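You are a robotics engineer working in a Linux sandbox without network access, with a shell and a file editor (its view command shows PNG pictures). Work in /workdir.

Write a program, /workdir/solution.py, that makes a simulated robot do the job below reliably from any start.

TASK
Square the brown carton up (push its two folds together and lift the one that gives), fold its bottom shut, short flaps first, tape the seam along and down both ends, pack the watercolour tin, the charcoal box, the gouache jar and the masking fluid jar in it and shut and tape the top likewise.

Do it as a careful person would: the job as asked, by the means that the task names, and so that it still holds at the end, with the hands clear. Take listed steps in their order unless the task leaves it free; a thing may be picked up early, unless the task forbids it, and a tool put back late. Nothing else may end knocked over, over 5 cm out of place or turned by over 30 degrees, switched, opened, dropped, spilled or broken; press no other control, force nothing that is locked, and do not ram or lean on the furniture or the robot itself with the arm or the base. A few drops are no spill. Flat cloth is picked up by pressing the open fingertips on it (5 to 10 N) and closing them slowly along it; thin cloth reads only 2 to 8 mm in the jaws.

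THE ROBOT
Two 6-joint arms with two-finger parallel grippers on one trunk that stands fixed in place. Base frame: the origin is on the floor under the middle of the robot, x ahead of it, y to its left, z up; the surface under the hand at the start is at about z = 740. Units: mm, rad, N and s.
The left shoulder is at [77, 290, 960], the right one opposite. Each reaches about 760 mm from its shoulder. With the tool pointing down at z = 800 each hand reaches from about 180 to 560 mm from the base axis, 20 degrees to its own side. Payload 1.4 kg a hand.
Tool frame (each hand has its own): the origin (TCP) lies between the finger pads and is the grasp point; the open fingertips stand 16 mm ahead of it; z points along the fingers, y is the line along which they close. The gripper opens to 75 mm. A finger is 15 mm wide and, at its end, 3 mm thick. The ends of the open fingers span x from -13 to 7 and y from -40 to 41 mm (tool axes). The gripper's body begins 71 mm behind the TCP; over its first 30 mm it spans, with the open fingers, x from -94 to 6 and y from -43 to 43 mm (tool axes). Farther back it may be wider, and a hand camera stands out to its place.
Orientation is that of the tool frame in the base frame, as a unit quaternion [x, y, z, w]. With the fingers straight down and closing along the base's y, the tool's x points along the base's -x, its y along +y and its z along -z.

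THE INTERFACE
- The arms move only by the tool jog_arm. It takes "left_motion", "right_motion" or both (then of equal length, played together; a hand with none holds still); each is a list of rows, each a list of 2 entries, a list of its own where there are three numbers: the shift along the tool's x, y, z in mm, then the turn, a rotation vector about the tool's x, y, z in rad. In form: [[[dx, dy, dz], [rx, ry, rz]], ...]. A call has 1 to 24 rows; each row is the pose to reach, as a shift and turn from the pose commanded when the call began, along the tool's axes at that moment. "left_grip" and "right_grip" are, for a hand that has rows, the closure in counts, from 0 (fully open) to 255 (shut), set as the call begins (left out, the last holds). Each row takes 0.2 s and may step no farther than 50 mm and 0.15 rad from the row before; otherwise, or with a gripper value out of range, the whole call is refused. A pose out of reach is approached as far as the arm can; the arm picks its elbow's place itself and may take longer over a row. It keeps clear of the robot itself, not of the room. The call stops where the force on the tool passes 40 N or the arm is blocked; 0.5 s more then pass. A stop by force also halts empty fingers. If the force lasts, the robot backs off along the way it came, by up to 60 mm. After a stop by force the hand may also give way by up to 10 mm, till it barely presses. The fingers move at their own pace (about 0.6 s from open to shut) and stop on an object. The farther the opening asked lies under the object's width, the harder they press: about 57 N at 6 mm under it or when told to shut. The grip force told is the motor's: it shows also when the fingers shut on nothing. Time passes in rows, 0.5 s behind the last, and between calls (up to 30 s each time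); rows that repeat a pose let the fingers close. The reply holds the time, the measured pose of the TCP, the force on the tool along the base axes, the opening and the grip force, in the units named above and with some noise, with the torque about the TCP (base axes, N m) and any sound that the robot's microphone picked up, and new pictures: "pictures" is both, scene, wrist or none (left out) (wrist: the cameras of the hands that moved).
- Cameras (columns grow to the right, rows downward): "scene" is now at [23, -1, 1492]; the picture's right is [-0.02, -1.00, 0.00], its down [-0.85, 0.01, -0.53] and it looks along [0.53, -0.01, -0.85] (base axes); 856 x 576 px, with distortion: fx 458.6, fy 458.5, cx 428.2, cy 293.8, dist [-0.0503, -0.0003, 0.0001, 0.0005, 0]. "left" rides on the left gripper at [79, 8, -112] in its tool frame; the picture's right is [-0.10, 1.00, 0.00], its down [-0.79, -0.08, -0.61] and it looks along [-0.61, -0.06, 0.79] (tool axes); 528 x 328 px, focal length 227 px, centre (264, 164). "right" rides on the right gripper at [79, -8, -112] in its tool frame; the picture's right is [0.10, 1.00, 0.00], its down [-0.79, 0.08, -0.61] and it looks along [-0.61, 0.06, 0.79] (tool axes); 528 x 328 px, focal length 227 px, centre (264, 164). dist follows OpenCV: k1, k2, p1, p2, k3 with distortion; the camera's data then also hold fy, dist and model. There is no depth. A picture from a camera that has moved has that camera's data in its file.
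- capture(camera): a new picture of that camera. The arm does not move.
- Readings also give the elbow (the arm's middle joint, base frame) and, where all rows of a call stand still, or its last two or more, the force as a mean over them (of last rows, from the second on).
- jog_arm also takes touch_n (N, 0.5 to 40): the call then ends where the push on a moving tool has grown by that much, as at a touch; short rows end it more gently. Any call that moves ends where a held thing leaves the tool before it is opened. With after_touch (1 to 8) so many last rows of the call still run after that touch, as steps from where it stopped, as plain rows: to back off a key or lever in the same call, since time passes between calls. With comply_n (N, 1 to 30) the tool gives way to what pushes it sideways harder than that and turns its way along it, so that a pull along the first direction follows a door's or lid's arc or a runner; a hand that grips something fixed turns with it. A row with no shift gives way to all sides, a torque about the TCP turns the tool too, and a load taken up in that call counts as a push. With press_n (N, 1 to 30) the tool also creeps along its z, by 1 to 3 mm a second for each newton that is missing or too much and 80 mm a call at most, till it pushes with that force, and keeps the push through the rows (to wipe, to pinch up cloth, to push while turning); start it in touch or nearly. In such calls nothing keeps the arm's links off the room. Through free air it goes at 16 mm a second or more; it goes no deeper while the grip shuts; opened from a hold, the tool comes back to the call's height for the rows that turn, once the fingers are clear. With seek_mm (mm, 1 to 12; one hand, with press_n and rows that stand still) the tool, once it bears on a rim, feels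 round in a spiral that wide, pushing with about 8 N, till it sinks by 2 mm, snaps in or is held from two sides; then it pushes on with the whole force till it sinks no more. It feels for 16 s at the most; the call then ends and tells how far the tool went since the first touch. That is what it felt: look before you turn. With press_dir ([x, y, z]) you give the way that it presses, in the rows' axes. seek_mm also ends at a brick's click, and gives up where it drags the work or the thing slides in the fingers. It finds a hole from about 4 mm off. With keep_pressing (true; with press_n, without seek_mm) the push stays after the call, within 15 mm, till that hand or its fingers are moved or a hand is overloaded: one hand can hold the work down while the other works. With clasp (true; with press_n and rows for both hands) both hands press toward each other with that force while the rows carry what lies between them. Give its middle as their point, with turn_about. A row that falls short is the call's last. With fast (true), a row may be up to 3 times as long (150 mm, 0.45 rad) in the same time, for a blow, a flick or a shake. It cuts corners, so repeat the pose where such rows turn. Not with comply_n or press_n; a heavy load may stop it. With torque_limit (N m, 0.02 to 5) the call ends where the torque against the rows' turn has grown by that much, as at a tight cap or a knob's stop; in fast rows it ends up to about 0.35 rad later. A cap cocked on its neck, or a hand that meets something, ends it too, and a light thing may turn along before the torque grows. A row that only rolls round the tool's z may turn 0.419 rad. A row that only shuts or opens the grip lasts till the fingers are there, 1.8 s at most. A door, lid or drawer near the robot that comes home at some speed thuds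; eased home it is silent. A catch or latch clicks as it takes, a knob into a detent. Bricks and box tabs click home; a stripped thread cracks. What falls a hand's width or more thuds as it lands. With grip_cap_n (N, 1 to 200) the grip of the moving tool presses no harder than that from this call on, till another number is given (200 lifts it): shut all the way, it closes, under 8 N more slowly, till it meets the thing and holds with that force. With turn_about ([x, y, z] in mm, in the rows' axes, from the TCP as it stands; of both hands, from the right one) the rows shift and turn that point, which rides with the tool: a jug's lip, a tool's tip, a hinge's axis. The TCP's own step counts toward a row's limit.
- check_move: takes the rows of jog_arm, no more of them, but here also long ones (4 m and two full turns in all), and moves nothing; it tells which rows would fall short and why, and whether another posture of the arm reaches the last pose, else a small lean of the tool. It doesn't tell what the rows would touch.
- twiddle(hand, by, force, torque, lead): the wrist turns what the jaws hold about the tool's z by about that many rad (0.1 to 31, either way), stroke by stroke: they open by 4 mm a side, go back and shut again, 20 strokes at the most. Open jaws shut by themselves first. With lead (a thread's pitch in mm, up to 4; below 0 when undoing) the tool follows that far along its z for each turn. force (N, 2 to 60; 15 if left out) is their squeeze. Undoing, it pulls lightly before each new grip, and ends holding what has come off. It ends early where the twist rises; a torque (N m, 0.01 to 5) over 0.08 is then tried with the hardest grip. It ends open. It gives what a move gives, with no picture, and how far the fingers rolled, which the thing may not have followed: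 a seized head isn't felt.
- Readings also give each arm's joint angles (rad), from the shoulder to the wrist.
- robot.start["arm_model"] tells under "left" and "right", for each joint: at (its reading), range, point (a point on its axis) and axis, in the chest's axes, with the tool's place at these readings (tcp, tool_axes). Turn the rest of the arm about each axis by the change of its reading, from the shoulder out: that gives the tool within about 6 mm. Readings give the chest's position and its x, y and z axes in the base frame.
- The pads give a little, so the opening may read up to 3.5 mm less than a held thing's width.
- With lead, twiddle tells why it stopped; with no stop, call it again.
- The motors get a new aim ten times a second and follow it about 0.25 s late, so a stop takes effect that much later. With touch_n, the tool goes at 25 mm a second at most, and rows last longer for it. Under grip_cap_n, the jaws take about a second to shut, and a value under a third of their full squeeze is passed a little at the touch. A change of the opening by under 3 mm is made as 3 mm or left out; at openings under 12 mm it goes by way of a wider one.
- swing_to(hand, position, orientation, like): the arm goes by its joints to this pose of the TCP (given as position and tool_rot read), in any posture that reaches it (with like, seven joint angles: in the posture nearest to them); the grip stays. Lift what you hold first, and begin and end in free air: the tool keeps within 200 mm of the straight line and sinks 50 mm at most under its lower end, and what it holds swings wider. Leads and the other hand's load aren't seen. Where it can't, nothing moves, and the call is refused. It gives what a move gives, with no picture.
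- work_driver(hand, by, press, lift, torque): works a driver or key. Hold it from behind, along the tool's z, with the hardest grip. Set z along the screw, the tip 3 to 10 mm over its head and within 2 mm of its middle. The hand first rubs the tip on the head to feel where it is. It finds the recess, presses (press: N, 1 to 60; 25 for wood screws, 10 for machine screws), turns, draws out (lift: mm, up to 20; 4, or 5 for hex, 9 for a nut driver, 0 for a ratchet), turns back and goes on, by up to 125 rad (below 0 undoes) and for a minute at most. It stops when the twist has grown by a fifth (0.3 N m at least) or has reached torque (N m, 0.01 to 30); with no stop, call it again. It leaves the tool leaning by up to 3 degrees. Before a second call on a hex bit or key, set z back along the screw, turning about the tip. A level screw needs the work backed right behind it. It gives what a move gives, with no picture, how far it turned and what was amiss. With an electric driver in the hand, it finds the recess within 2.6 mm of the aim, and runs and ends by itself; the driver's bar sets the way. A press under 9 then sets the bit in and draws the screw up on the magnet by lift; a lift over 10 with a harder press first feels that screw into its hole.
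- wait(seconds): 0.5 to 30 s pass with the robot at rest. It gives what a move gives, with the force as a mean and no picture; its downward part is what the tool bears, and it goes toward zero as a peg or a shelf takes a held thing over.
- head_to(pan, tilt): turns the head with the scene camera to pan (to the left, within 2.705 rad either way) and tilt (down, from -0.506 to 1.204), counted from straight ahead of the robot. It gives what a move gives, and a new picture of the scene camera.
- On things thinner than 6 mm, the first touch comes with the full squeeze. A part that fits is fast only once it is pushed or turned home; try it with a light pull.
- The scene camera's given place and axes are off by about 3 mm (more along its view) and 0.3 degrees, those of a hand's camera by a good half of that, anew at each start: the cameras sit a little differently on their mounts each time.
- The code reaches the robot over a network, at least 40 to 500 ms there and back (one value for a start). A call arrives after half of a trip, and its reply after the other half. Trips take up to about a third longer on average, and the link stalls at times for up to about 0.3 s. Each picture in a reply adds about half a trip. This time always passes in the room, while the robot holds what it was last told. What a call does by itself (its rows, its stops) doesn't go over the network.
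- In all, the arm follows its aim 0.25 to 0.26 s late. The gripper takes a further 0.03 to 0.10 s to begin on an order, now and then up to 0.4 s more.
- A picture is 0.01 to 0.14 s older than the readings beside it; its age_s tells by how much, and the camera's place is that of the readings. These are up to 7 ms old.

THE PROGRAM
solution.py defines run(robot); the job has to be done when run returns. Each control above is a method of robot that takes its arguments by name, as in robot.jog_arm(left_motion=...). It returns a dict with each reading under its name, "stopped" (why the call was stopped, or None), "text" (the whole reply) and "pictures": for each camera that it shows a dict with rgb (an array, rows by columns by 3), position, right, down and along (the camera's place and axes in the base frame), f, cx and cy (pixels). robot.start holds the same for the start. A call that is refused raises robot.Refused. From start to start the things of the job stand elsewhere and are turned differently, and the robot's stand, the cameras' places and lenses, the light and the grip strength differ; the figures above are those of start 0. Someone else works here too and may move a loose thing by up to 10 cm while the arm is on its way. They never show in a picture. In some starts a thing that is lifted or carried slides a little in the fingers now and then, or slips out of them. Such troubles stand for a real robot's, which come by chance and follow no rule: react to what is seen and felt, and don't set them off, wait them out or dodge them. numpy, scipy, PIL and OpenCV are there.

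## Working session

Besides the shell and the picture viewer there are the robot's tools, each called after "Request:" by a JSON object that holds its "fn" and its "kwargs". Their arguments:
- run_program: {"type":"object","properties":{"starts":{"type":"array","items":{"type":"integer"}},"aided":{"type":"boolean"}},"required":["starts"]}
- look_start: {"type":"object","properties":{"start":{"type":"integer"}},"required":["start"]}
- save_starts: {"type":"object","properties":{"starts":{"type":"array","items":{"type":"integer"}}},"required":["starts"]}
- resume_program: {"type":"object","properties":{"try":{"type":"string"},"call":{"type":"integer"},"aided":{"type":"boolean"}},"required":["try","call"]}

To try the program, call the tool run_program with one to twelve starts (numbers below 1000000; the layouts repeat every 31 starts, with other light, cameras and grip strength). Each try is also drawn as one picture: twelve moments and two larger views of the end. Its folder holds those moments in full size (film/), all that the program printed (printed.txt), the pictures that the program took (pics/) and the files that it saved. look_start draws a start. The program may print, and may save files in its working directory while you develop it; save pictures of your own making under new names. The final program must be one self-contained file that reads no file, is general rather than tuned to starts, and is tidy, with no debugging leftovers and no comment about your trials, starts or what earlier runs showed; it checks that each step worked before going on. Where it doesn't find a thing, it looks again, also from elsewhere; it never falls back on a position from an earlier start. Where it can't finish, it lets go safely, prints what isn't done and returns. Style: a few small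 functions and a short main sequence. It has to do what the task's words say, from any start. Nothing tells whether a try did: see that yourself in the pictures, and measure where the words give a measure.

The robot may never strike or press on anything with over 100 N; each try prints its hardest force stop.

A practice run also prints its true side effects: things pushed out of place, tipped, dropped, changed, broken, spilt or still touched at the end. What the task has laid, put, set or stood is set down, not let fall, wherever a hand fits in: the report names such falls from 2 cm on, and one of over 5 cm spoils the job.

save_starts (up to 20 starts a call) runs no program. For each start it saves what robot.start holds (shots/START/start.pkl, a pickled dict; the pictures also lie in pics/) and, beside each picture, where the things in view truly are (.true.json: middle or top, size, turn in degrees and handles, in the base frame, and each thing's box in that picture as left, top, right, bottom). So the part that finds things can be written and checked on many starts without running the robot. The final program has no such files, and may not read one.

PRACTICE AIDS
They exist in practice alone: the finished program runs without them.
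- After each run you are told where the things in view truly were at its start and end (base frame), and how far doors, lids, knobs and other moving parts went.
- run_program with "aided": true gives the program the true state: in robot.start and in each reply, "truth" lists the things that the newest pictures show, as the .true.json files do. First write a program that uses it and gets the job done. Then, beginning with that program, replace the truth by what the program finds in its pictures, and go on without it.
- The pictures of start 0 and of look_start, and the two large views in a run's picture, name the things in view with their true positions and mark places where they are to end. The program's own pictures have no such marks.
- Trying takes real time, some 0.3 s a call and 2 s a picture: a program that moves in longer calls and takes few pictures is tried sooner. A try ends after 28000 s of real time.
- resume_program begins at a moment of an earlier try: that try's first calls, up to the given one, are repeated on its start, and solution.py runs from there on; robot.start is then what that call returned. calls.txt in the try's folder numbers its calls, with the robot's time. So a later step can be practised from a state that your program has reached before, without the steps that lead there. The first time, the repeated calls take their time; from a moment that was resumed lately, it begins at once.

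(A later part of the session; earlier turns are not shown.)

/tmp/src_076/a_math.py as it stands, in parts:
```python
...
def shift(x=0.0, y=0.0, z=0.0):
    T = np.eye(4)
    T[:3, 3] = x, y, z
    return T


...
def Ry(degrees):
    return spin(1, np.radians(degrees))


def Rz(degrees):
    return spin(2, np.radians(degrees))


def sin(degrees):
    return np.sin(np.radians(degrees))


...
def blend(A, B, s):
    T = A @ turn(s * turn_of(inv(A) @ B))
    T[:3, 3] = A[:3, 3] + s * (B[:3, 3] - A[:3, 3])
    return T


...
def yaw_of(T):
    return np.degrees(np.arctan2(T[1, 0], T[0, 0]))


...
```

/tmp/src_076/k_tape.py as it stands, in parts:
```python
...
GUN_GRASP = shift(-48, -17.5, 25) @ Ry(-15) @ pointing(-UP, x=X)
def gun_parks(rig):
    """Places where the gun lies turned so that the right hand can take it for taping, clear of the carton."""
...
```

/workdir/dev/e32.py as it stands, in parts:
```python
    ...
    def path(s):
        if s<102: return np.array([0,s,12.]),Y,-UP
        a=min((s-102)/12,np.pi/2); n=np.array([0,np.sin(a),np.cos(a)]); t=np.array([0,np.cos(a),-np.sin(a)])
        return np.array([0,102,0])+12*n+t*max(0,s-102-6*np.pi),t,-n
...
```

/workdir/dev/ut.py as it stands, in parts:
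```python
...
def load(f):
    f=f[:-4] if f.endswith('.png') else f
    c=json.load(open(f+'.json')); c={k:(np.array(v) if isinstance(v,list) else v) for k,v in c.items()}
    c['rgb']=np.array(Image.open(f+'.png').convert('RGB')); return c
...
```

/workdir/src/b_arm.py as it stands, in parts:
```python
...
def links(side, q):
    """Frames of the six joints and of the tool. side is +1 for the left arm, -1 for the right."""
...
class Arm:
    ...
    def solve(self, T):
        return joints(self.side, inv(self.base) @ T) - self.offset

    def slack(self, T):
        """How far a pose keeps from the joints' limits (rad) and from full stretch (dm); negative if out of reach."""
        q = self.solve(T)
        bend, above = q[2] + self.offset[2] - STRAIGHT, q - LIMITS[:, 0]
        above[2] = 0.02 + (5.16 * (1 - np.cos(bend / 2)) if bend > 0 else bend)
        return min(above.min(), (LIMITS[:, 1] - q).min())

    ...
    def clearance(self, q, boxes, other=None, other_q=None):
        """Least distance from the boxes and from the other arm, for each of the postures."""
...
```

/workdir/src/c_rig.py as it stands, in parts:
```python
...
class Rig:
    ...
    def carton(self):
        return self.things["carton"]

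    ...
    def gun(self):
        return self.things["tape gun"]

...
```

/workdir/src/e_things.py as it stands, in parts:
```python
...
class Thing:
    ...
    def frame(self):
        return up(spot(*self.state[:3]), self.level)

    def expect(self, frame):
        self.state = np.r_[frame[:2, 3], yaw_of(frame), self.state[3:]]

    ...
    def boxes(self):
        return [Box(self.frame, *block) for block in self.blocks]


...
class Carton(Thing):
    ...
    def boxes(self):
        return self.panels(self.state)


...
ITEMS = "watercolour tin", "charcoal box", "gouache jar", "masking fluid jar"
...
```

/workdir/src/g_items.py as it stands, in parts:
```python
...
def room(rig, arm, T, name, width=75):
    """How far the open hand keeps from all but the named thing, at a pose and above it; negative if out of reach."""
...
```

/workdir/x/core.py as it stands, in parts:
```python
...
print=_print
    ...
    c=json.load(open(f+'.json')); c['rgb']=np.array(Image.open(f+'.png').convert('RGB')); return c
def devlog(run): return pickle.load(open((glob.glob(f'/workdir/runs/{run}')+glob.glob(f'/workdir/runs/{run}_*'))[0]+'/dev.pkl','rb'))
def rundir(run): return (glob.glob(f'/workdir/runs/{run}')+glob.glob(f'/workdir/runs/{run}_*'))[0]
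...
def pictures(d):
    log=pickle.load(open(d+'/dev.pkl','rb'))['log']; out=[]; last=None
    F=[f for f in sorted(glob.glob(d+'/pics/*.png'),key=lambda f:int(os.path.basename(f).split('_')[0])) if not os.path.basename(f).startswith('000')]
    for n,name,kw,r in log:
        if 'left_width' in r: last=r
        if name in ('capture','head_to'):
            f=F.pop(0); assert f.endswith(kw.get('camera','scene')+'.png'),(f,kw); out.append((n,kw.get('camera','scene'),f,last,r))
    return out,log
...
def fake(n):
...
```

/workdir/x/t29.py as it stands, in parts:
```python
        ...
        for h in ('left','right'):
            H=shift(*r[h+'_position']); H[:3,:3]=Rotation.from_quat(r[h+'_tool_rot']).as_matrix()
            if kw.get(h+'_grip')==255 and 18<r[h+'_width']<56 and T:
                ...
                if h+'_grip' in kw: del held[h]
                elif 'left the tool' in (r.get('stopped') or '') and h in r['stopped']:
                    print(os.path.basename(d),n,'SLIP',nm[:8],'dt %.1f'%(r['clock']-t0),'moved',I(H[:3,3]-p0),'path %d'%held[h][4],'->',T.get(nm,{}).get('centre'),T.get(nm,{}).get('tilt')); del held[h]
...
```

```bash
cd /workdir/x; python3 t29.py '0[5-7]*' 2>&1 | cut -c1-170 | tail -50
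```

```text
077_start12 448 slide gouache  12,16,-1 path 373
077_start12 483 slide masking  -21,-6,-4 path 316
077_start12 500 WORKER watercol 26,83,0 hand was 192 now 194 away t793
077_start12 500 WORKER charcoal -13,27,0 hand was 160 now 164 away t793
077_start12 605 slide red tape 5,16,-2 path 586
077_start12 639 slide red tape -4,-16,3 path 2384
077_start14 209 slide red tape -17,-3,1 path 188
077_start14 404 slide watercol -16,2,-2 path 341
077_start14 416 WORKER charcoal 64,53,0 hand was 683 now 68 away t673
077_start14 445 slide charcoal 8,11,0 path 324
077_start14 479 slide gouache  9,5,-2 path 308
077_start14 514 slide masking  -16,-5,0 path 340
077_start14 532 WORKER watercol 25,126,0 hand was 188 now 217 away t873
077_start14 532 WORKER charcoal -16,66,0 hand was 157 now 177 away t873
077_start14 696 slide red tape 19,0,6 path 193
077_start2 32 WORKER watercol 71,-28,0 hand was 73 now 40 away t68
077_start2 36 slide watercol 5,0,11 path 38
077_start2 39 slide watercol -7,-2,-10 path 128
077_start2 447 WORKER watercol 7,-24,0 hand was 118 now 67 away t767
077_start20 45 WORKER masking  -2,68,0 hand was 183 now 74 away t100
077_start20 542 SLIP masking  dt 4.9 moved -65,-43,199 path 217 -> [369.0, -24.0, 761.0] 0
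077_start20 586 WORKER watercol 31,84,0 hand was 173 now 178 away t1108
077_start20 586 WORKER charcoal -12,32,0 hand was 145 now 151 away t1108
077_start24 40 slide watercol 9,-2,-2 path 180
077_start24 74 slide masking  -28,-8,0 path 39
077_start24 75 slide masking  18,-1,5 path 177
077_start24 254 SLIP red tape dt 21.8 moved 108,149,236 path 311 -> [794.0, -326.0, 786.0] 133
077_start25 194 slide red tape 3,25,19 path 136
077_start25 195 slide red tape -3,-21,-15 path 163
077_start25 447 slide gouache  5,9,0 path 300
077_start25 462 slide gouache  -9,4,3 path 327
077_start25 483 slide masking  12,6,-3 path 332
077_start25 498 slide masking  -8,-2,4 path 320
077_start25 515 WORKER watercol 35,88,0 hand was 166 now 173 away t1003
077_start25 515 WORKER charcoal -9,33,0 hand was 138 now 145 away t1003
077_start25 620 SLIP red tape dt 22.8 moved 59,32,93 path 130 -> [473.0, -493.0, 769.0] 0
077_start6 45 WORKER watercol 74,53,0 hand was 245 now 72 away t87
077_start6 226 slide red tape -10,-14,-3 path 123
077_start6 423 slide watercol 4,11,-3 path 354
077_start6 457 slide charcoal 10,13,-5 path 357
077_start6 493 slide gouache  -15,-14,-3 path 307
077_start6 529 slide masking  4,10,-3 path 295
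077_start6 546 WORKER watercol 23,106,1 hand was 185 now 205 away t870
077_start6 546 WORKER charcoal -16,47,1 hand was 153 now 168 away t870
077_start6 671 slide red tape 16,5,3 path 1114
077_start8 455 WORKER watercol 27,-12,0 hand was 695 now 84 away t855
077_start8 551 slide gouache  -8,5,-5 path 318
077_start8 595 slide masking  -7,-5,-4 path 489
077_start8 607 WORKER watercol -9,85,1 hand was 178 now 202 away t1158
077_start8 607 WORKER charcoal -50,31,1 hand was 149 now 175 away t1158
```

```bash
cd /workdir/x; cat > t31.py <<'E'
# holds per run: name, duration, path
from core import *
for d in sorted(sum((glob.glob('/workdir/runs/'+p) for p in sys.argv[1:]),[])):
    try: L=pickle.load(open(d+'/dev.pkl','rb'))['log']
    except Exception: continue
    held={}; out=[]; T={}
    for n,k,kw,r in L:
        T.update({t['name']:t for t in r.get('truth',[]) if any(w in t['name'] for w in ('tin','jar','charcoal','gun'))})
        if 'left_width' not in r: continue
        for h in ('left','right'):
            p=np.array(r[h+'_position'])
            if kw.get(h+'_grip')==255 and 18<r[h+'_width']<56 and T:
                nm=min(T,key=lambda k:np.linalg.norm(np.array(T[k]['centre'])-p)); held[h]=[nm,r['clock'],0,p]
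            elif h in held:
                held[h][2]+=np.linalg.norm(p-held[h][3]); held[h][3]=p
                sl='left the tool' in (r.get('stopped') or '') and h in r['stopped']
                if h+'_grip' in kw or sl:
                    nm=held[h][0].replace('red tape ','')
                    out.append('%s%s%d'%('!!' if sl else '',nm[:3],held[h][2])); del held[h]
    print(os.path.basename(d),' '.join(out))
E
python3 t31.py '07[1-7]*'
```

```text
071_start0 cha143 wat161 gou122 gun112 gun2284
071_start1 wat204
071_start12 gou209 wat146 gun2451 wat521
071_start19 gou179 wat205 gun160 gun2419
071_start5 wat147 gou280 mas152 gun173 gun2352 wat97 wat662 cha239 cha471 gou578 mas506
071_start8 cha158 gou262
072_start1 
073_start1 
074_start0 cha167 wat201 gou190 gun103 gun2330 wat162 wat591 cha253 cha567 gou318 gou501 mas336 mas529 gun105 gun2984 gun117
074_start11 cha240 gou380 gun2275 wat18 wat425 wat120 wat477 cha312 cha479 gou417 gou458 mas832 mas368 mas481
074_start12 gou229 wat140
074_start19 gou189 wat173 mas125 gun154 gun3390 gun1359
074_start22 cha136 gou276 wat302 mas274 gun221 gun2304 gun2410
074_start27 gun124 gun3239 gun2603
074_start3 wat292 mas357 gun155 gun3136
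074_start8 cha135 gou392 !!wat239 wat265 gun181 gun3132
075_start11 
076_start1 wat287 gun101 gun1185 gun1198 gun1195
076_start11 cha241 gou373 gun2353
076_start12 gou230 wat137
076_start14 wat247 cha205
076_start19 gou204 wat183 mas136 gun152 gun2425 wat147 wat561 cha203 cha618 gou293 gou550 mas365 mas504 gun2298 gun167
076_start22 cha129 gou278 wat314 mas291 gun178 gun2416 wat278 wat470 cha210 cha158 cha472 gou269 gou483 mas326 mas453 gun2268 gun199
076_start25 cha217
076_start27 
076_start3 wat295 mas392 gun2489 wat193 wat479 cha127 cha495 gou267 gou478 mas565 gun168 gun2266 gun159
076_start8 cha133 gou421 wat371 gun180 gun2387 !!wat209 cha2 cha1
077_start1 wat286 gun109 gun2343 wat237 wat555 cha382 cha523 gou258 gou528 mas268 mas451 gun2246 gun88
077_start11 cha303 gou401 gun2342 gou325 mas294
077_start12 gou234 wat137 gun2554 wat527 cha151 cha619 gou171 gou548 mas257 mas492 gun2429 gun102
077_start14 wat243 cha209 gun242 gun2445 wat188 wat532 cha384 cha521 gou303 gou486 mas257 mas558 gun2351 gun245
077_start2 wat131 gou248 gun129 gun2391 wat224 wat516 cha132 cha581
077_start20 cha154 mas300 wat273 gou442 gun151 gun2343 wat276 wat494 cha191 cha505 gou505 mas210 !!mas217 mas437 gun2196 gun163
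077_start24 wat224 cha192 mas216 !!gun311
077_start25 cha252 gun209 gun2284 wat152 wat566 cha269 cha540 gou348 gou497 mas377 mas491 !!gun130 gun2122 gun130
077_start6 cha124 wat234 gou334 gun164 gun2396 wat191 wat543 cha258 cha553 gou327 gou533 mas340 mas471 gun2262 gun143
077_start8 cha136 gou421 wat375 gun180 gun1273 gun2331 wat353 wat460 cha243 cha473 gou181 gou490 mas308 mas491 gun2224 gun163
```

```bash
cd /workdir/x; python3 -c "
import pickle,numpy as np
L=pickle.load(open('lay.pkl','rb'))
for n in range(31):
    t=L[n]; o=[]
    for k in ('watercolour tin','charcoal box','gouache jar','masking fluid jar'):
        x,y,a=t[k]; r=np.hypot(x-60,y-300); az=np.degrees(np.arctan2(y-300,x-60))
        o.append('%s %3d,%4d r%3d %s'%(k[:3],x,y,r,'a%3d'%((a-az+90)%180-90) if k[0] in 'wc' else ''))
    print('%2d'%n,' | '.join(o),'| gun',np.round(t.get('gun',[0,0,0])))
"; cat /workdir/runs/077_start11/log.txt | tail -40 | cut -c1-200
```

```text
 0 wat 321,  81 r340 a-49 | cha 435, 134 r410 a 45 | gou 561,  47 r561  | mas 572, 207 r520  | gun [ 466. -516.   10.]
 1 wat 436, 133 r411 a 23 | cha 624, 222 r569 a-56 | gou 421, 218 r370  | mas 577, 105 r552  | gun [ 504. -489.    9.]
 2 wat 353, 107 r350 a 22 | cha 234, 125 r246 a-24 | gou 441,   2 r483  | mas 558, 134 r524  | gun [ 490. -571.    4.]
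 3 wat 335, -62 r454 a 79 | cha 326,  83 r343 a 79 | gou 553,  99 r532  | mas 517, -80 r594  | gun [ 447. -619.   10.]
 4 wat 411,   2 r460 a 88 | cha 556, -67 r617 a-10 | gou 544, 108 r520  | mas 659, -42 r689  | gun [ 516. -616.   10.]
 5 wat 323,  24 r381 a 47 | cha 575,  43 r575 a-61 | gou 368, -81 r489  | mas 270, -90 r442  | gun [ 445. -637.    3.]
 6 wat 308,  27 r368 a 46 | cha 456, 169 r417 a-13 | gou 461,   6 r497  | mas 666,  88 r642  | gun [ 561. -521.    2.]
 7 wat 401, -51 r489 a 72 | cha 334,  54 r368 a 52 | gou 620,  69 r605  | mas 539,  11 r559  | gun [ 460. -658.   21.]
 8 wat 426, -52 r507 a 49 | cha 491,  69 r489 a-27 | gou 673, -51 r706  | mas 639,  26 r640  | gun [ 535. -634.    8.]
 9 wat 431, 147 r401 a  7 | cha 539, 268 r480 a  3 | gou 560, 110 r534  | mas 566, 188 r518  | gun [ 475. -470.   10.]
10 wat 441,  97 r431 a 16 | cha 318, 196 r278 a-35 | gou 550,  72 r540  | mas 614, 151 r573  | gun [ 492. -508.   10.]
11 wat 730, 126 r692 a 75 | cha 436,  66 r442 a 37 | gou 687, -66 r726  | mas 565, 178 r519  | gun [ 553. -535.   26.]
12 wat 381,  26 r422 a  0 | cha 267, 147 r257 a  2 | gou 531,  53 r531  | mas 541, 134 r508  | gun [ 433. -561.   19.]
13 wat 296, -10 r389 a 40 | cha 373,  98 r372 a-17 | gou 426, -14 r482  | mas 534,  46 r537  | gun [ 416. -566.   10.]
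14 wat 433,  68 r439 a-32 | cha 562, -16 r593 a 28 | gou 547, 183 r500  | mas 469, 185 r424  | gun [ 612. -511.   -3.]
15 wat 237, -94 r431 a-37 | cha 342,  39 r384 a  1 | gou 430, -64 r519  | mas 493,  40 r505  | gun [ 461. -617.   -3.]
16 wat 490, -14 r532 a 41 | cha 480, 101 r464 a-30 | gou 584,  68 r573  | mas 687, 111 r654  | gun [0 0 0]
17 wat 335,  19 r393 a-52 | cha 338, 126 r327 a 34 | gou 551,  -5 r578  | mas 501,  92 r487  | gun [ 483. -509.   15.]
18 wat 519,  40 r527 a 82 | cha 413,  44 r436 a-51 | gou 636,  61 r623  | mas 615, 139 r577  | gun [0 0 0]
19 wat 357,  89 r364 a-86 | cha 297, 224 r248 a -3 | gou 463, 161 r426  | mas 540, 230 r485  | gun [ 408. -454.    0.]
20 wat 477, -48 r543 a 27 | cha 352,  55 r381 a-51 | gou 583,-108 r663  | mas 314, -47 r430  | gun [0 0 0]
21 wat 463,  86 r456 a 13 | cha 330,  95 r339 a-38 | gou 623,  57 r613  | mas 468, 174 r427  | gun [ 486. -451.   28.]
22 wat 430, -40 r502 a 62 | cha 424,  65 r433 a 18 | gou 679, -34 r703  | mas 593, -72 r649  | gun [0 0 0]
23 wat 421,  26 r453 a 23 | cha 434, 170 r395 a 21 | gou 537,  68 r530  | mas 549, 199 r499  | gun [0 0 0]
24 wat 519,  96 r502 a 75 | cha 362,  94 r365 a-79 | gou 458, 201 r410  | mas 695,  24 r692  | gun [0 0 0]
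25 wat 325, 141 r309 a 42 | cha 499,  56 r502 a 45 | gou 550, 205 r499  | mas 625, 161 r581  | gun [0 0 0]
26 wat 426, 112 r411 a -7 | cha 302, 169 r275 a-45 | gou 584, 148 r545  | mas 407, 220 r356  | gun [ 444. -459.    1.]
27 wat 401, 261 r343 a-31 | cha 662, 229 r606 a -2 | gou 543, 241 r486  | mas 499, 330 r440  | gun [0 0 0]
28 wat 405, 167 r369 a  1 | cha 283, 213 r239 a-44 | gou 521,  62 r518  | mas 554, 147 r517  | gun [0 0 0]
29 wat 379,  74 r390 a-73 | cha 500,  85 r489 a 47 | gou 505, 186 r459  | mas 422, 186 r379  | gun [0 0 0]
30 wat 428,  28 r457 a-57 | cha 635,  84 r614 a 37 | gou 531, 120 r504  | mas 642, -19 r663  | gun [0 0 0]
STEP 8 tip_over 3
   judge 0.00 408,-100,-1,88,0,0,0,0,3
   judge 0.93 408,-100,-1,92,0,0,0,0,2
  carry 0 #333 | l p 410,17,872 off 4,-2,7 deg -1,-1,1 F 1,10,-1 w 11 | r p 402,-218,869 off 0,1,4 deg 1,0,1 F 0,-9,-2 w 11
  carry 0 #334 | l p 417,21,880 off 4,2,2 deg 0,-1,1 F -1,10,-3 w 11 | r p 406,-216,880 off -3,4,2 deg 1,-1,2 F -1,-9,-2 w 11
  carry 0 #335 | l p 429,21,884 off 10,2,1 deg 0,-3,2 F -2,10,-1 w 11 | r p 415,-214,887 off -2,5,5 deg 2,-1,2 F -3,-10,0 w 11
  carry 0 #336 | l p 436,20,876 off 9,3,-3 deg 1,-3,2 F -2,10,-1 w 11 | r p 422,-215,883 off -2,5,5 deg 3,-1,1 F -3,-8,1 w 11
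  carry 0 #337 | l p 442,20,862 off 9,2,-6 deg 1,-3,1 F -2,10,-1 w 11 | r p 432,-215,872 off 0,6,5 deg 3,-1,1 F -3,-9,0 w 11
  carry 0 #338 | l p 449,19,847 off 8,2,-3 deg 1,-2,1 F -3,11,-1 w 11 | r p 440,-217,854 off 0,5,4 deg 3,-1,0 F -3,-9,-1 w 11
  carry 0 #339 | l p 454,17,826 off 6,0,0 deg 1,-2,1 F -3,12,0 w 11 | r p 448,-218,830 off 0,3,3 deg 2,0,0 F -4,-8,1 w 11
  carry 0 #340 | l p 455,17,801 off 7,0,7 deg 0,-1,1 F 1,10,2 w 11 | r p 445,-218,798 off -3,3,4 deg 2,1,0 F 0,-10,0 w 11
   judge 0.96 414,-101,-2,93,0,0,0,0,3
   judge 0.83 459,-105,0,87,0,0,0,0,2
  carton [ 413.8 -101.1   -1.6   92.9    0.     0.     0.     0.     3. ]
  true #344 b_f:90 f_f:90 l_f:89 lw:87 r_f:89 [454.0, -101.0, 889.0] -92.0 tilt 90
SNAP 9 344 t=545
STEP 9 open_short_flaps
   judge 0.96 414,-101,-2,93,0,0,0,0,3
   judge 0.80 414,-102,-1,93,0,-57,0,0,3
   judge 0.75 414,-100,-2,94,-57,0,0,0,3
   judge 0.00 414,-101,-2,93,-57,-57,0,0,3
  open 0 #357 | l p 396,46,839 off -3,-9,2 deg -2,1,0 F 0,-1,5 w 0 | r p 392,-250,838 off -1,7,0 deg 1,0,1 F 0,0,5 w 0
   judge 0.93 412,-98,-2,93,-57,-57,0,0,3
   judge 0.75 412,-98,-2,93,-57,0,0,0,3
   judge 0.78 413,-99,-3,93,0,-57,0,0,3
   judge 0.00 415,-101,-1,93,0,0,0,0,3
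  carton [412.4 -98.2  -2.4  93.2 -57.  -57.    0.    0.    3. ]
  true #361 b_f:90 f_f:90 l_f:89 ltf:-60 lw:87 r_f:89 rtf:-55 [454.0, -101.0, 889.0] -92.0 tilt 90
SNAP 10 361 t=568
STEP 10 lead_by_flap
  carton [ 444.7 -179.5  -73.4   93.2  -57.   -57.     0.     0.     3. ]
  true #373 b_f:90 f_f:90 l_f:89 ltf:-60 lw:87 r_f:89 rtf:-55 [449.0, -184.0, 748.0] -164.0 tilt 90
SNAP 11 373 t=590
STEP 11 pack watercolour tin
Trouble: no hand can move the watercolour tin.
Trouble: a move ended early: stopped in row 2 (left hand): the force on the tool passed its limit at 40 N (the readings are from after the stop); the commanded pose is now the measured one.
Trouble: a move ended early: stopped in row 4 (left hand): the arm was blocked (hand on something outside); the commanded pose is now the measured one.
  MOVED ('watercolour tin', (np.float64(15.843216049309902), np.float64(0.02832765086800117)))
Trouble: no hand can move the watercolour tin.
ERR Trouble('no hand can move the watercolour tin') ['experiment:2092', 'job:2087', 'attempt:1893', 'pack:1836', 'approach:891', 'choose:1823', 'move_thing:1137', 'approach:891', 'choose:1130', 'bring
```

```bash
cd /workdir/x; grep -nE "^STEP|Trouble|MOVED|SNAP" ../runs/074_start11/log.txt | sed -n '18,40p' | cut -c1-160; cat > t32.py <<'E'
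from core import *
L=devlog(sys.argv[1])['log']; I=lambda v:','.join('%d'%round(x) for x in v)
for n,k,kw,r in L:
    if int(sys.argv[2])<=n<=int(sys.argv[3]) and 'left_width' in r:
        h=sys.argv[4]; R=Rotation.from_quat(r[h+'_tool_rot']).as_matrix(); t=[t for t in r.get('truth',[]) if sys.argv[5] in t['name']]
        print(n,k[:4],kw.get(h+'_grip',''),I(r[h+'_position']),'z az %d pitch %d'%(np.degrees(np.arctan2(R[1,2],R[0,2])),np.degrees(np.arccos(-R[2,2]))),'y az %d el %d'%(np.degrees(np.arctan2(R[1,1],R[0,1])),np.degrees(np.arcsin(R[2,1]))),'w%d'%r[h+'_width'],'q2 %.2f'%r[h+'_joint angles'][3],'F',I(r[h+'_contact_force']),t and (I(t[0]['centre']),t[0]['yaw']+90,t[0].get('tilt')),(r.get('stopped') or '')[:60])
E
```

```text
197:SNAP 8 423 t=670
198:STEP 8 open_short_flaps
206:SNAP 9 439 t=693
207:STEP 9 lead_by_flap
210:SNAP 10 451 t=714
211:STEP 10 pack watercolour tin
220:SNAP 11 528 t=857
221:STEP 11 pack charcoal box
228:SNAP 12 563 t=912
229:STEP 12 pack gouache jar
236:SNAP 13 600 t=972
237:STEP 13 pack masking fluid jar
246:SNAP 14 657 t=1062
247:STEP 14 lead_by_flap
250:SNAP 15 668 t=1079
251:STEP 15 fold_flaps
297:SNAP 16 742 t=1194
298:STEP 16 tape_seam
305:ERR Trouble('a move ended early: stopped in row 2 (left hand): the arm was blocked (hand on something outside); the commanded pose is now the measured one')
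```

```bash
cd /workdir/x; python3 t32.py 074_start11 451 490 left tin; echo; python3 t32.py 077_start11 373 420 left tin
```

```text
453 jog_ 0 700,85,844 z az 10 pitch 54 y az 110 el -13 w75 q2 0.71 F -4,2,1 ('730,126,751', 241.0, 0) 
457 jog_  220,584,1004 z az 58 pitch 13 y az 150 el 0 w75 q2 1.54 F 2,2,1 ('730,126,751', 241.0, 0) 
459 jog_  642,155,844 z az 13 pitch 48 y az 116 el -14 w75 q2 1.32 F -3,0,-2 ('730,126,751', 241.0, 0) 
460 jog_  714,91,833 z az 10 pitch 56 y az 110 el -15 w75 q2 0.66 F -6,2,2 ('730,126,751', 241.0, 0) 
461 jog_  707,97,808 z az 12 pitch 53 y az 111 el -11 w75 q2 0.65 F -5,2,1 ('730,126,751', 241.0, 0) 
462 jog_  734,93,820 z az 10 pitch 59 y az 110 el -16 w74 q2 0.56 F -17,6,7 ('726,130,751', 236.0, 0) 
463 jog_ 255 715,103,778 z az 13 pitch 55 y az 111 el -11 w50 q2 0.62 F 1,-1,0 ('733,125,753', 205.0, 5) stopped in row 1 (left hand): the force on the tool passed i
464 jog_ 51 724,100,794 z az 12 pitch 57 y az 111 el -13 w59 q2 0.62 F 5,-3,0 ('739,120,751', 206.0, 0) 
465 jog_  696,95,924 z az 11 pitch 57 y az 110 el -14 w60 q2 0.74 F 1,-1,-1 ('739,120,751', 206.0, 0) 
466 jog_  696,95,923 z az 11 pitch 57 y az 111 el -14 w60 q2 0.74 F 2,-1,-1 ('739,120,751', 206.0, 0) 
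467 jog_  221,587,994 z az 49 pitch 14 y az 150 el -2 w60 q2 1.58 F 1,2,1 ('739,120,751', 206.0, 0) 
469 jog_ 0 716,107,863 z az -3 pitch 60 y az 88 el -3 w75 q2 0.96 F -4,2,0 ('739,120,751', 206.0, 0) 
470 jog_ 0 716,107,863 z az -3 pitch 60 y az 88 el -3 w75 q2 0.96 F -4,1,0 ('739,120,751', 206.0, 0) 
473 jog_  741,119,838 z az -5 pitch 62 y az 86 el -2 w75 q2 0.82 F -5,2,2 ('739,120,751', 206.0, 0) 
474 jog_  732,112,813 z az -5 pitch 58 y az 85 el -1 w75 q2 0.76 F -2,1,1 ('739,120,751', 206.0, 0) 
475 jog_  741,112,795 z az -5 pitch 58 y az 85 el -1 w75 q2 0.64 F -6,2,2 ('739,121,751', 205.0, 0) 
476 jog_ 255 742,113,793 z az -5 pitch 58 y az 85 el -1 w49 q2 0.61 F -1,0,1 ('754,117,751', 176.0, 0) 
477 jog_  727,113,823 z az -5 pitch 57 y az 85 el -1 w49 q2 0.80 F 4,-1,-3 ('761,115,806', 176.0, 3) 
478 jog_  400,-23,810 z az 0 pitch 55 y az 93 el -5 w49 q2 2.02 F 1,-2,-1 ('444,-17,786', 184.0, 3) 
479 jog_  405,-22,811 z az 1 pitch 55 y az 96 el -6 w49 q2 1.99 F -1,1,0 ('440,-5,778', 186.0, 2) 
480 jog_  422,-24,788 z az 1 pitch 57 y az 95 el -7 w49 q2 1.98 F -2,2,1 ('458,-7,754', 187.0, 3) 
481 jog_  423,-25,787 z az 1 pitch 57 y az 95 el -7 w49 q2 1.97 F -2,2,4 ('459,-8,754', 187.0, 3) 
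482 jog_ 0 423,-25,786 z az 1 pitch 57 y az 95 el -7 w75 q2 1.97 F -1,2,1 ('459,-8,751', 187.0, 0) 
483 jog_  403,-36,851 z az 0 pitch 57 y az 95 el -9 w75 q2 1.98 F 1,0,-2 ('459,-8,751', 187.0, 0) 
484 jog_ 0 320,555,960 z az 55 pitch 19 y az 141 el 1 w75 q2 1.67 F -2,-1,-1 ('459,-8,751', 187.0, 0) 
485 jog_ 0 220,584,993 z az 47 pitch 13 y az 150 el -2 w75 q2 1.59 F 1,0,-2 ('459,-8,751', 187.0, 0) 
489 jog_  221,586,1030 z az 48 pitch 15 y az 149 el -3 w75 q2 1.44 F -1,-2,-2 ('459,-8,751', 187.0, 0) 
490 jog_  221,585,1031 z az 48 pitch 14 y az 150 el -3 w75 q2 1.44 F 0,-2,-1 ('459,-8,751', 187.0, 0) 

375 jog_ 0 652,205,842 z az -5 pitch 40 y az 87 el -2 w75 q2 1.12 F -5,1,1 ('730,126,751', 241.0, 0) 
378 jog_  662,214,813 z az -4 pitch 40 y az 87 el -1 w75 q2 1.09 F -5,0,0 ('730,126,751', 241.0, 0) 
379 jog_  664,215,815 z az -4 pitch 40 y az 87 el -1 w75 q2 1.08 F -3,0,1 ('730,126,751', 241.0, 0) 
380 jog_  671,215,784 z az -3 pitch 40 y az 87 el -1 w75 q2 1.05 F -4,0,1 ('730,126,751', 241.0, 0) 
381 jog_ 255 676,215,787 z az -3 pitch 41 y az 87 el -1 w43 q2 1.04 F -2,0,0 ('730,126,751', 241.0, 0) 
382 jog_  664,216,816 z az -4 pitch 40 y az 87 el -1 w43 q2 1.08 F 4,-1,-1 ('730,126,751', 241.0, 0) 
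383 jog_  444,119,809 z az -7 pitch 38 y az 87 el -3 w43 q2 2.14 F 1,0,1 ('730,126,751', 241.0, 0) 
384 jog_  452,117,821 z az -6 pitch 40 y az 87 el -4 w43 q2 2.12 F 1,2,-2 ('730,126,751', 241.0, 0) 
385 jog_  459,118,785 z az -6 pitch 40 y az 87 el -3 w43 q2 2.12 F -2,0,0 ('730,126,751', 241.0, 0) 
386 jog_  460,117,784 z az -6 pitch 40 y az 87 el -3 w43 q2 2.12 F -1,0,2 ('730,126,751', 241.0, 0) 
387 jog_ 0 460,117,782 z az -6 pitch 40 y az 87 el -3 w75 q2 2.12 F -1,0,0 ('730,126,751', 241.0, 0) 
388 jog_  445,115,843 z az -6 pitch 40 y az 87 el -3 w75 q2 2.11 F -1,0,-1 ('730,126,751', 241.0, 0) 
389 jog_ 0 569,168,838 z az -37 pitch 7 y az -31 el 7 w75 q2 0.99 F -4,1,1 ('730,126,751', 241.0, 0) 
392 jog_  568,166,804 z az -36 pitch 7 y az -31 el 7 w75 q2 1.07 F 0,1,1 ('730,126,751', 241.0, 0) 
393 jog_  568,167,808 z az -34 pitch 7 y az -31 el 7 w75 q2 1.06 F -4,0,2 ('730,126,751', 241.0, 0) 
394 jog_  569,166,774 z az -34 pitch 7 y az -31 el 7 w75 q2 1.10 F 0,1,1 ('730,126,751', 241.0, 0) 
395 jog_ 255 568,166,769 z az -34 pitch 6 y az -31 el 6 w39 q2 1.11 F -2,0,3 ('730,126,751', 241.0, 0) 
396 jog_  567,167,808 z az -32 pitch 6 y az -31 el 6 w39 q2 1.06 F -1,2,-2 ('730,126,751', 241.0, 0) 
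397 jog_  372,116,803 z az -51 pitch 6 y az -31 el 6 w39 q2 2.00 F 0,-1,1 ('730,126,751', 241.0, 0) 
398 jog_  378,112,810 z az -50 pitch 7 y az -31 el 6 w39 q2 1.97 F -1,2,0 ('730,126,751', 241.0, 0) 
399 jog_  379,110,772 z az -48 pitch 7 y az -31 el 7 w39 q2 2.02 F 0,0,0 ('730,126,751', 241.0, 0) 
400 jog_  377,111,767 z az -50 pitch 7 y az -31 el 6 w39 q2 2.02 F -1,0,2 ('730,126,751', 241.0, 0) 
401 jog_ 0 377,111,767 z az -50 pitch 7 y az -31 el 6 w75 q2 2.02 F 0,0,1 ('730,126,751', 241.0, 0) 
402 jog_  378,112,839 z az -48 pitch 7 y az -31 el 7 w75 q2 1.94 F 0,0,-1 ('730,126,751', 241.0, 0) 
403 jog_ 255 689,183,841 z az -13 pitch 49 y az -11 el 49 w0 q2 1.35 F -3,0,1 ('730,126,751', 241.0, 0) 
406 jog_  706,177,788 z az -15 pitch 49 y az -13 el 49 w0 q2 1.24 F -3,0,2 ('730,126,751', 241.0, 0) 
407 jog_  708,177,788 z az -15 pitch 50 y az -15 el 50 w0 q2 1.24 F 1,1,1 ('730,126,751', 241.0, 0) 
408 jog_  707,177,786 z az -15 pitch 49 y az -15 el 49 w0 q2 1.24 F -1,0,1 ('730,126,751', 241.0, 0) 
409 jog_  775,144,830 z az -13 pitch 56 y az -11 el 56 w0 q2 0.50 F -4,1,4 ('748,112,751', 224.0, 0) 
410 jog_  754,149,774 z az -12 pitch 50 y az -12 el 50 w0 q2 0.58 F 0,1,6 ('748,112,751', 224.0, 0) 
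411 jog_  728,152,834 z az -14 pitch 46 y az -12 el 46 w0 q2 0.84 F 2,-1,-1 ('748,112,751', 224.0, 0) 
413 jog_  727,153,832 z az -14 pitch 45 y az -12 el 45 w0 q2 0.84 F 0,-1,0 ('748,112,751', 224.0, 0) 
414 jog_  727,153,832 z az -14 pitch 45 y az -12 el 45 w0 q2 0.84 F 1,0,0 ('748,112,751', 224.0, 0) 
415 swin  727,153,832 z az -14 pitch 45 y az -12 el 45 w0 q2 0.84 F 2,0,0 ('748,112,751', 224.0, 0) 
416 jog_  697,155,968 z az -14 pitch 46 y az -11 el 46 w0 q2 0.87 F -1,0,-2 ('748,112,751', 224.0, 0) 
417 swin  695,156,966 z az -14 pitch 46 y az -12 el 46 w0 q2 0.87 F -2,1,-2 ('748,112,751', 224.0, 0) 
418 jog_  459,548,988 z az 30 pitch 26 y az 85 el 16 w0 q2 1.24 F 4,1,1 ('748,112,751', 224.0, 0) 
419 jog_  219,581,1006 z az 60 pitch 13 y az 150 el 0 w0 q2 1.55 F 0,2,1 ('748,112,751', 224.0, 0) 
```

```bash
cd /workdir/x; cat > t33.py <<'E'
from core import *
np.set_printoptions(precision=3,suppress=True)
D=devlog(sys.argv[1]); L={l[0]:l for l in D['log']}
for n,A in D['arms']:
    if int(sys.argv[2])<=n<=int(sys.argv[3]):
        for name,want,sense,bias,push,held,goal,off,base in A:
            if name[0]==sys.argv[4]:
                q=np.delete(L[n][3][name+'_joint angles'],2); s=1 if name=='left' else -1
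                P=base@links(s,q+off)[-1]
                print(n,'t%.1f'%L[n][3]['clock'],'want',want,'err',q-want,'goal',goal[:3,3].round(),'pose',P[:3,3].round())
E
python3 t33.py 077_start11 406 411 l; python3 t33.py 074_start11 459 477 l
```

```text
406 t649.5 want [ 0.251  1.119  1.242 -0.086  1.555 -1.58 ] err [-0.001 -0.    -0.006  0.009 -0.002  0.013] goal [704. 191. 766.] pose [704. 191. 766.]
407 t650.5 want [ 0.251  1.119  1.242 -0.086  1.555 -1.58 ] err [-0.001  0.003 -0.003 -0.007 -0.002 -0.003] goal [704. 191. 766.] pose [706. 191. 766.]
408 t651.8 want [ 0.251  1.127  1.24  -0.092  1.555 -1.58 ] err [-0.001 -0.003  0.001 -0.004 -0.002 -0.003] goal [704. 191. 763.] pose [706. 191. 765.]
409 t654.4 want [ 0.285  1.461  0.543  0.274  1.606 -1.526] err [-0.001 -0.023 -0.044 -0.058  0.01  -0.005] goal [753. 162. 763.] pose [775. 158. 807.]
410 t655.7 want [ 0.285  1.461  0.543  0.274  1.606 -1.526] err [ 0.005  0.007  0.035 -0.049  0.017 -0.003] goal [753. 162. 763.] pose [752. 162. 752.]
411 t657.3 want [ 0.288  1.207  0.818  0.252  1.608 -1.523] err [ 0.002 -0.011  0.018  0.053 -0.008 -0.002] goal [737. 165. 822.] pose [725. 166. 814.]
459 t733.8 want [0.38  1.302 0.658 0.328 2.035 0.643] err [-0.076 -0.435  0.661 -0.145 -0.077  0.073] goal [708. 114. 794.] pose [639. 172. 827.]
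460 t735.4 want [0.38  1.302 0.658 0.328 2.035 0.643] err [ 0.    -0.028  0.    -0.019 -0.01   0.011] goal [708. 114. 794.] pose [715. 109. 814.]
461 t736.4 want [0.38  1.302 0.658 0.328 2.035 0.643] err [ 0.002  0.009 -0.007  0.005  0.007 -0.002] goal [708. 114. 794.] pose [707. 115. 790.]
462 t738.1 want [0.37  1.423 0.527 0.333 2.028 0.635] err [ 0.002 -0.048  0.028 -0.096  0.014  0.006] goal [716. 117. 765.] pose [735. 110. 800.]
463 t739.4 want [0.37  1.423 0.527 0.333 2.028 0.635] err [ 0.004 -0.03   0.096 -0.078  0.035 -0.005] goal [716. 117. 765.] pose [715. 121. 760.]
464 t741.0 want [0.374 1.393 0.623 0.255 2.063 0.63 ] err [-0.    -0.012 -0.005 -0.035 -0.002 -0.002] goal [715. 121. 760.] pose [724. 117. 774.]
465 t743.7 want [0.401 1.118 0.676 0.489 2.081 0.653] err [-0.005 -0.062  0.069 -0.068 -0.013 -0.004] goal [693. 114. 884.] pose [697. 113. 904.]
467 t750.2 want [-1.05   0.15   1.55   1.2    1.571 -0.   ] err [-0.036  0.012  0.028 -0.043 -0.054 -0.017] goal [ 222.  563. 1003.] pose [222. 568. 993.]
469 t757.7 want [0.328 1.153 0.911 0.082 1.825 0.204] err [ 0.004 -0.057  0.047 -0.035 -0.015  0.004] goal [715. 129. 817.] pose [717. 123. 840.]
470 t758.5 want [0.328 1.153 0.911 0.082 1.825 0.204] err [ 0.004 -0.057  0.047 -0.035 -0.013  0.004] goal [715. 129. 817.] pose [717. 123. 840.]
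473 t760.3 want [0.298 1.276 0.785 0.072 1.753 0.144] err [-0.007 -0.046  0.032 -0.056 -0.009  0.003] goal [732. 135. 789.] pose [742. 135. 815.]
474 t761.3 want [0.298 1.276 0.785 0.072 1.753 0.144] err [ 0.009  0.003 -0.021  0.019 -0.004  0.001] goal [732. 135. 789.] pose [732. 128. 792.]
475 t762.8 want [0.294 1.407 0.632 0.093 1.75  0.141] err [ 0.008 -0.03   0.01   0.013 -0.003  0.002] goal [742. 134. 760.] pose [741. 128. 774.]
476 t764.6 want [0.294 1.407 0.632 0.093 1.75  0.141] err [ 0.006 -0.012 -0.019  0.033 -0.003  0.002] goal [742. 134. 760.] pose [741. 130. 771.]
477 t766.2 want [0.299 1.257 0.804 0.072 1.754 0.144] err [ 0.008 -0.02  -0.001  0.026 -0.003 -0.001] goal [731. 135. 793.] pose [728. 129. 802.]
```

```bash
cd /workdir; grep -E "^STEP|Trouble|MOVED|roll" runs/077_start8/log.txt | awk '/^STEP 5/{f=1} /^STEP 6/{f=0} f' | cut -c1-120 | head -40; for s in 1 2 6 12 14 20 25; do echo "== $s"; grep -E "^STEP|Trouble|MOVED" runs/077_start$s/log.txt | awk '/^STEP/{s=$0;next}{print s" :: "$0}' | cut -c1-200;  grep -E "roll #[0-9]+ -114" runs/077_start$s/log.txt | cut -d' ' -f5- | tr '\n' '|' | cut -c1-420; echo; done
```

```text
STEP 5 tape_seam
  roll #267 -114,-48,10 -> -1,-120,-50 
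  roll #268 -114,-48,10 -> -1,-115,-50 
  roll #269 -114,-16,10 -> -3,-116,-21 
  roll #270 -114,-12,10 -> -3,-116,-19 
  roll #271 -114,-8,10 -> -2,-115,-18 
  roll #272 -114,-4,10 -> -2,-115,-14 
  roll #273 -114,0,10 -> -2,-115,-5 
Trouble: no tape comes off the roll.
  roll #314 -114,-48,10 -> -1,-121,-50 
  roll #315 -114,-48,10 -> -1,-116,-50 
  roll #316 -114,-16,10 -> -2,-115,-22 rip
  roll #317 -114,-12,10 -> -3,-115,-18 
  roll #318 -114,-8,10 -> -3,-115,-15 
  roll #319 -114,-4,10 -> -3,-114,-11 rip
  roll #322 -97,12,5 -> -1,-95,14 rip
  roll #323 -97,12,5 -> -1,-95,13 
  roll #324 -15,12,-10 -> 0,-16,14 rip, rip, rip
  roll #330 50,12,-30 -> -2,51,13 rip, rip, rip
  roll #331 78,12,-50 -> -2,75,11 rip, rip
  roll #332 94,12,-56 -> -3,90,11 rip
  roll #337 112,-12,-56 -> 2,114,-10 
  roll #338 112,-12,-56 -> -2,106,-9 rip
  roll #339 112,-49,-56 -> -5,103,-47 rip
  roll #340 112,-10,-56 -> -3,103,-7 
  roll #341 131,-10,-56 -> -4,128,-16 
== 1
-114,-48,10 -> 0,-115,-50 |-114,-48,10 -> 0,-111,-49 |-114,-16,10 -> -1,-111,-21 rip|-114,-12,10 -> -2,-111,-17 |-114,-8,10 -> -2,-111,-14 |-114,-4,10 -> -2,-111,-10 rip|-114,-48,10 -> -1,-117,-49 |-114,-48,10 -> -1,-113,-49 rip|-114,-16,10 -> -1,-113,-18 rip|-114,-12,10 -> -1,-113,-17 rip|-114,-8,10 -> -1,-113,-13 |-114,-4,10 -> -1,-113,-9 |

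== 2
STEP 13 pack gouache jar :: Trouble: the gouache jar can't be found.
STEP 13 pack gouache jar :: Trouble: the gouache jar is lost.
STEP 13 pack gouache jar :: Trouble: the gouache jar is lost.
STEP 13 pack gouache jar :: Trouble: the gouache jar is lost.
STEP 13 pack gouache jar :: ERR Trouble('the gouache jar is lost') ['experiment:2092', 'job:2087', 'attempt:1892', 'refresh:1277', 'recover:1263', 'seek:1254']
-114,-48,10 -> -3,-115,-51 |-114,-48,10 -> -2,-111,-51 |-114,-16,10 -> -3,-112,-21 rip|-114,-12,10 -> -3,-112,-18 |-114,-8,10 -> -3,-112,-15 |-114,-4,10 -> -3,-112,-12 rip|

== 6
STEP 1 square_up ::   MOVED ('watercolour tin', (np.float64(90.91557456308598), np.float64(0.12615411133322024)))
-114,-48,10 -> -1,-119,-50 |-114,-48,10 -> -1,-115,-50 |-114,-16,10 -> -2,-116,-19 rip|-114,-12,10 -> -2,-116,-16 |-114,-8,10 -> -2,-115,-11 rip|-114,-48,10 -> 2,-121,-47 |-114,-48,10 -> 3,-117,-47 rip|-114,-16,10 -> 2,-119,-18 snap, rip|-114,-12,10 -> 1,-118,-16 |-114,-8,10 -> 2,-118,-11 rip|

== 12
STEP 13 pack gouache jar ::   MOVED ('gouache jar', (np.float64(81.08303473971404), np.float64(0.0)))
-114,-48,10 -> -1,-113,-50 |-114,-48,10 -> -1,-110,-50 |-114,-16,10 -> -1,-111,-19 rip|-114,-12,10 -> -1,-111,-16 rip|-114,-8,10 -> -1,-111,-12 |-114,-48,10 -> 1,-117,-50 |-114,-48,10 -> 1,-113,-50 rip, snap, rip|-114,-16,10 -> 1,-114,-21 rip|-114,-12,10 -> 1,-114,-17 rip|-114,-8,10 -> 1,-115,-13 |-114,-4,10 -> 1,-114,-10 |

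== 14
STEP 12 pack charcoal box ::   MOVED ('charcoal box', (np.float64(83.51569265691307), np.float64(0.006137402603044614)))
-114,-48,10 -> 0,-117,-47 |-114,-48,10 -> -1,-112,-47 rip|-114,-16,10 -> -1,-112,-19 rip|-114,-12,10 -> -1,-112,-16 rip|-114,-8,10 -> -1,-112,-12 |-114,-4,10 -> -2,-112,-8 |-114,-48,10 -> 1,-118,-50 |-114,-48,10 -> 1,-113,-50 rip|-114,-16,10 -> 2,-114,-20 rip|-114,-12,10 -> 1,-115,-16 rip|-114,-8,10 -> 1,-114,-13 |-114,-4,10 -> 2,-114,-10 |

== 20
STEP 1 square_up ::   MOVED ('masking fluid jar', (np.float64(67.35297543787397), np.float64(0.0)))
STEP 1 square_up :: Trouble: a move ended early: stopped in row 3 (right hand): the force on the tool passed its limit at 40 N (the readings are from after the stop); the commanded pose is now the mea
STEP 14 pack masking fluid jar :: Trouble: a move ended early: stopped in row 5 (right hand): the held thing left the tool; the commanded pose is now the measured one.
-114,-48,10 -> -1,-118,-51 |-114,-48,10 -> -1,-113,-50 |-114,-16,10 -> -2,-113,-22 rip|-114,-12,10 -> -2,-114,-17 |-114,-8,10 -> -2,-113,-14 rip|-114,-4,10 -> -2,-113,-10 |-114,-48,10 -> -1,-120,-50 |-114,-48,10 -> 1,-115,-50 rip|-114,-16,10 -> 1,-116,-20 rip|-114,-12,10 -> 1,-117,-18 rip|-114,-8,10 -> 1,-117,-12 |-114,-4,10 -> 1,-115,-9 |

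== 25
STEP 18 tape_seam :: Trouble: a move ended early: stopped in row 8 (right hand): the held thing left the tool; the commanded pose is now the measured one.
-114,-48,10 -> -1,-116,-49 |-114,-48,10 -> 0,-111,-49 |-114,-16,10 -> -1,-112,-20 rip|-114,-12,10 -> -1,-111,-17 |-114,-8,10 -> -1,-111,-13 |-114,-4,10 -> -1,-112,-7 rip|-114,-48,10 -> 0,-119,-49 |-114,-48,10 -> 1,-114,-49 rip|-114,-16,10 -> 1,-115,-19 snap, rip|-114,-12,10 -> 1,-115,-16 |-114,-8,10 -> 0,-115,-13 rip|-114,-4,10 -> 0,-115,-9 |
```

```bash
cd /workdir/x; cat > t34.py <<'E'
from core import *
def way(rig,pm,pe):
    lying,end=rig.gun.frame,rig.carton.frame@shift(20,-200)@Rz(180)
    swing=(yaw_of(end)-yaw_of(lying))%360
    st=[(lying@Rz(swing*s),pm*s) for s in (1/3,2/3,1)]+[(blend(lying@Rz(swing),end,s),p) for s,p in ((.5,(pm+pe)/2),(1,pe))]
    return [F@shift(z=25+155*sin(p))@Ry(p)@GUN_GRASP for F,p in st]
for n in range(0,31,2):
    rig=fake(n); h=rig.right
    for k in ITEMS: rig.known.discard(k)
    rig.carton.state=np.r_[0,0,0,90,90,90,50,50,1.]; rig.carton.expect(rig.work@Rz(53))
    direct=room(rig,h,rig.gun.frame@GUN_GRASP,'tape gun')>=0
    if not direct: rig.gun.expect(gun_parks(rig)[0][1])
    rig.known.discard('tape gun'); h.held,h.grasp,h.width=rig.gun,GUN_GRASP,22
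    o='%2d f%d %s %s'%(n,rig.front,'D' if direct else 'P',rig.gun.state.round())
    for pm,pe in ((50,70),(65,75)):
        W=way(rig,pm,pe); o+=' ||'+' '.join('%.2f/%d/%d'%(h.slack(T),h.clearance(h.solve(T),rig.boxes()[1:]),h.clearance(h.solve(T),rig.boxes()[:1])) for T in W)
    print(o)
E
python3 t34.py
```

```text
 0 f250 P [ 430. -490.   50.] ||0.33/84/27 0.70/98/31 0.34/98/32 0.70/105/31 0.85/20/29 ||0.41/86/29 0.89/105/32 0.18/87/30 0.64/106/29 0.78/20/27
 2 f200 P [ 410. -510.   50.] ||0.36/83/27 0.71/98/31 0.29/97/32 0.63/100/31 0.80/20/29 ||0.44/85/29 0.89/106/32 0.09/92/30 0.61/100/29 0.73/19/27
 4 f300 P [ 450. -510.   50.] ||0.09/85/27 0.63/94/31 0.27/92/32 0.62/102/31 0.80/20/29 ||0.22/85/29 0.85/100/32 0.10/88/30 0.62/102/29 0.73/20/27
 6 f250 P [ 430. -490.   50.] ||0.33/84/27 0.70/98/31 0.34/98/32 0.69/104/31 0.84/20/29 ||0.41/86/29 0.89/105/32 0.18/87/30 0.64/105/29 0.77/20/27
 8 f350 P [ 450. -510.   50.] ||0.09/85/27 0.63/94/31 0.27/92/32 0.61/101/31 0.80/20/29 ||0.22/85/29 0.85/100/32 0.10/88/30 0.62/102/29 0.73/20/27
10 f250 P [ 450. -450.   50.] ||0.33/74/27 0.70/99/31 0.44/100/32 0.75/97/31 0.86/20/29 ||0.41/75/29 0.90/105/32 0.35/78/30 0.67/103/29 0.79/20/27
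12 f200 D [ 433. -561.   19.] ||0.06/57/27 0.58/88/31 0.11/85/32 0.55/101/31 0.80/20/29 ||0.16/63/29 0.83/97/32 -0.14/68/30 0.59/100/29 0.73/20/27
14 f300 P [ 430. -490.   50.] ||0.33/84/27 0.70/98/31 0.34/98/32 0.70/105/31 0.85/20/29 ||0.41/86/29 0.89/105/32 0.18/94/30 0.64/106/29 0.79/20/27
16 f350 P [ 450. -510.   50.] ||0.09/85/27 0.63/94/31 0.27/92/32 0.61/101/31 0.80/20/29 ||0.22/85/29 0.85/100/32 0.10/88/30 0.62/102/29 0.73/20/27
18 f350 P [ 450. -510.   50.] ||0.09/85/27 0.63/94/31 0.27/92/32 0.61/101/31 0.80/20/29 ||0.22/85/29 0.85/100/32 0.10/88/30 0.62/102/29 0.73/20/27
20 f250 P [ 450. -510.   50.] ||0.09/85/27 0.63/94/31 0.27/92/32 0.62/102/31 0.80/20/29 ||0.22/85/29 0.85/100/32 0.10/88/30 0.62/102/29 0.73/20/27
22 f350 P [ 450. -510.   50.] ||0.09/85/27 0.63/94/31 0.27/92/32 0.61/101/31 0.80/20/29 ||0.22/85/29 0.85/100/32 0.10/88/30 0.62/102/29 0.73/20/27
24 f300 P [ 450. -490.   50.] ||0.19/82/27 0.66/96/31 0.33/95/32 0.65/101/31 0.81/20/29 ||0.32/83/29 0.87/102/32 0.19/91/30 0.63/104/29 0.74/20/27
26 f250 P [ 430. -450.   50.] ||0.41/82/27 0.74/101/31 0.45/100/32 0.82/107/31 0.93/20/29 ||0.47/88/29 0.92/107/32 0.33/78/30 0.69/109/29 0.88/20/27
28 f200 P [ 430. -450.   50.] ||0.41/82/27 0.74/101/31 0.45/100/32 0.78/99/31 0.89/20/29 ||0.47/88/29 0.92/107/32 0.33/78/30 0.67/95/29 0.82/20/27
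30 f350 P [ 450. -510.   50.] ||0.09/85/27 0.63/94/31 0.27/92/32 0.61/101/31 0.80/20/29 ||0.22/85/29 0.85/100/32 0.10/88/30 0.62/102/29 0.73/20/27
```

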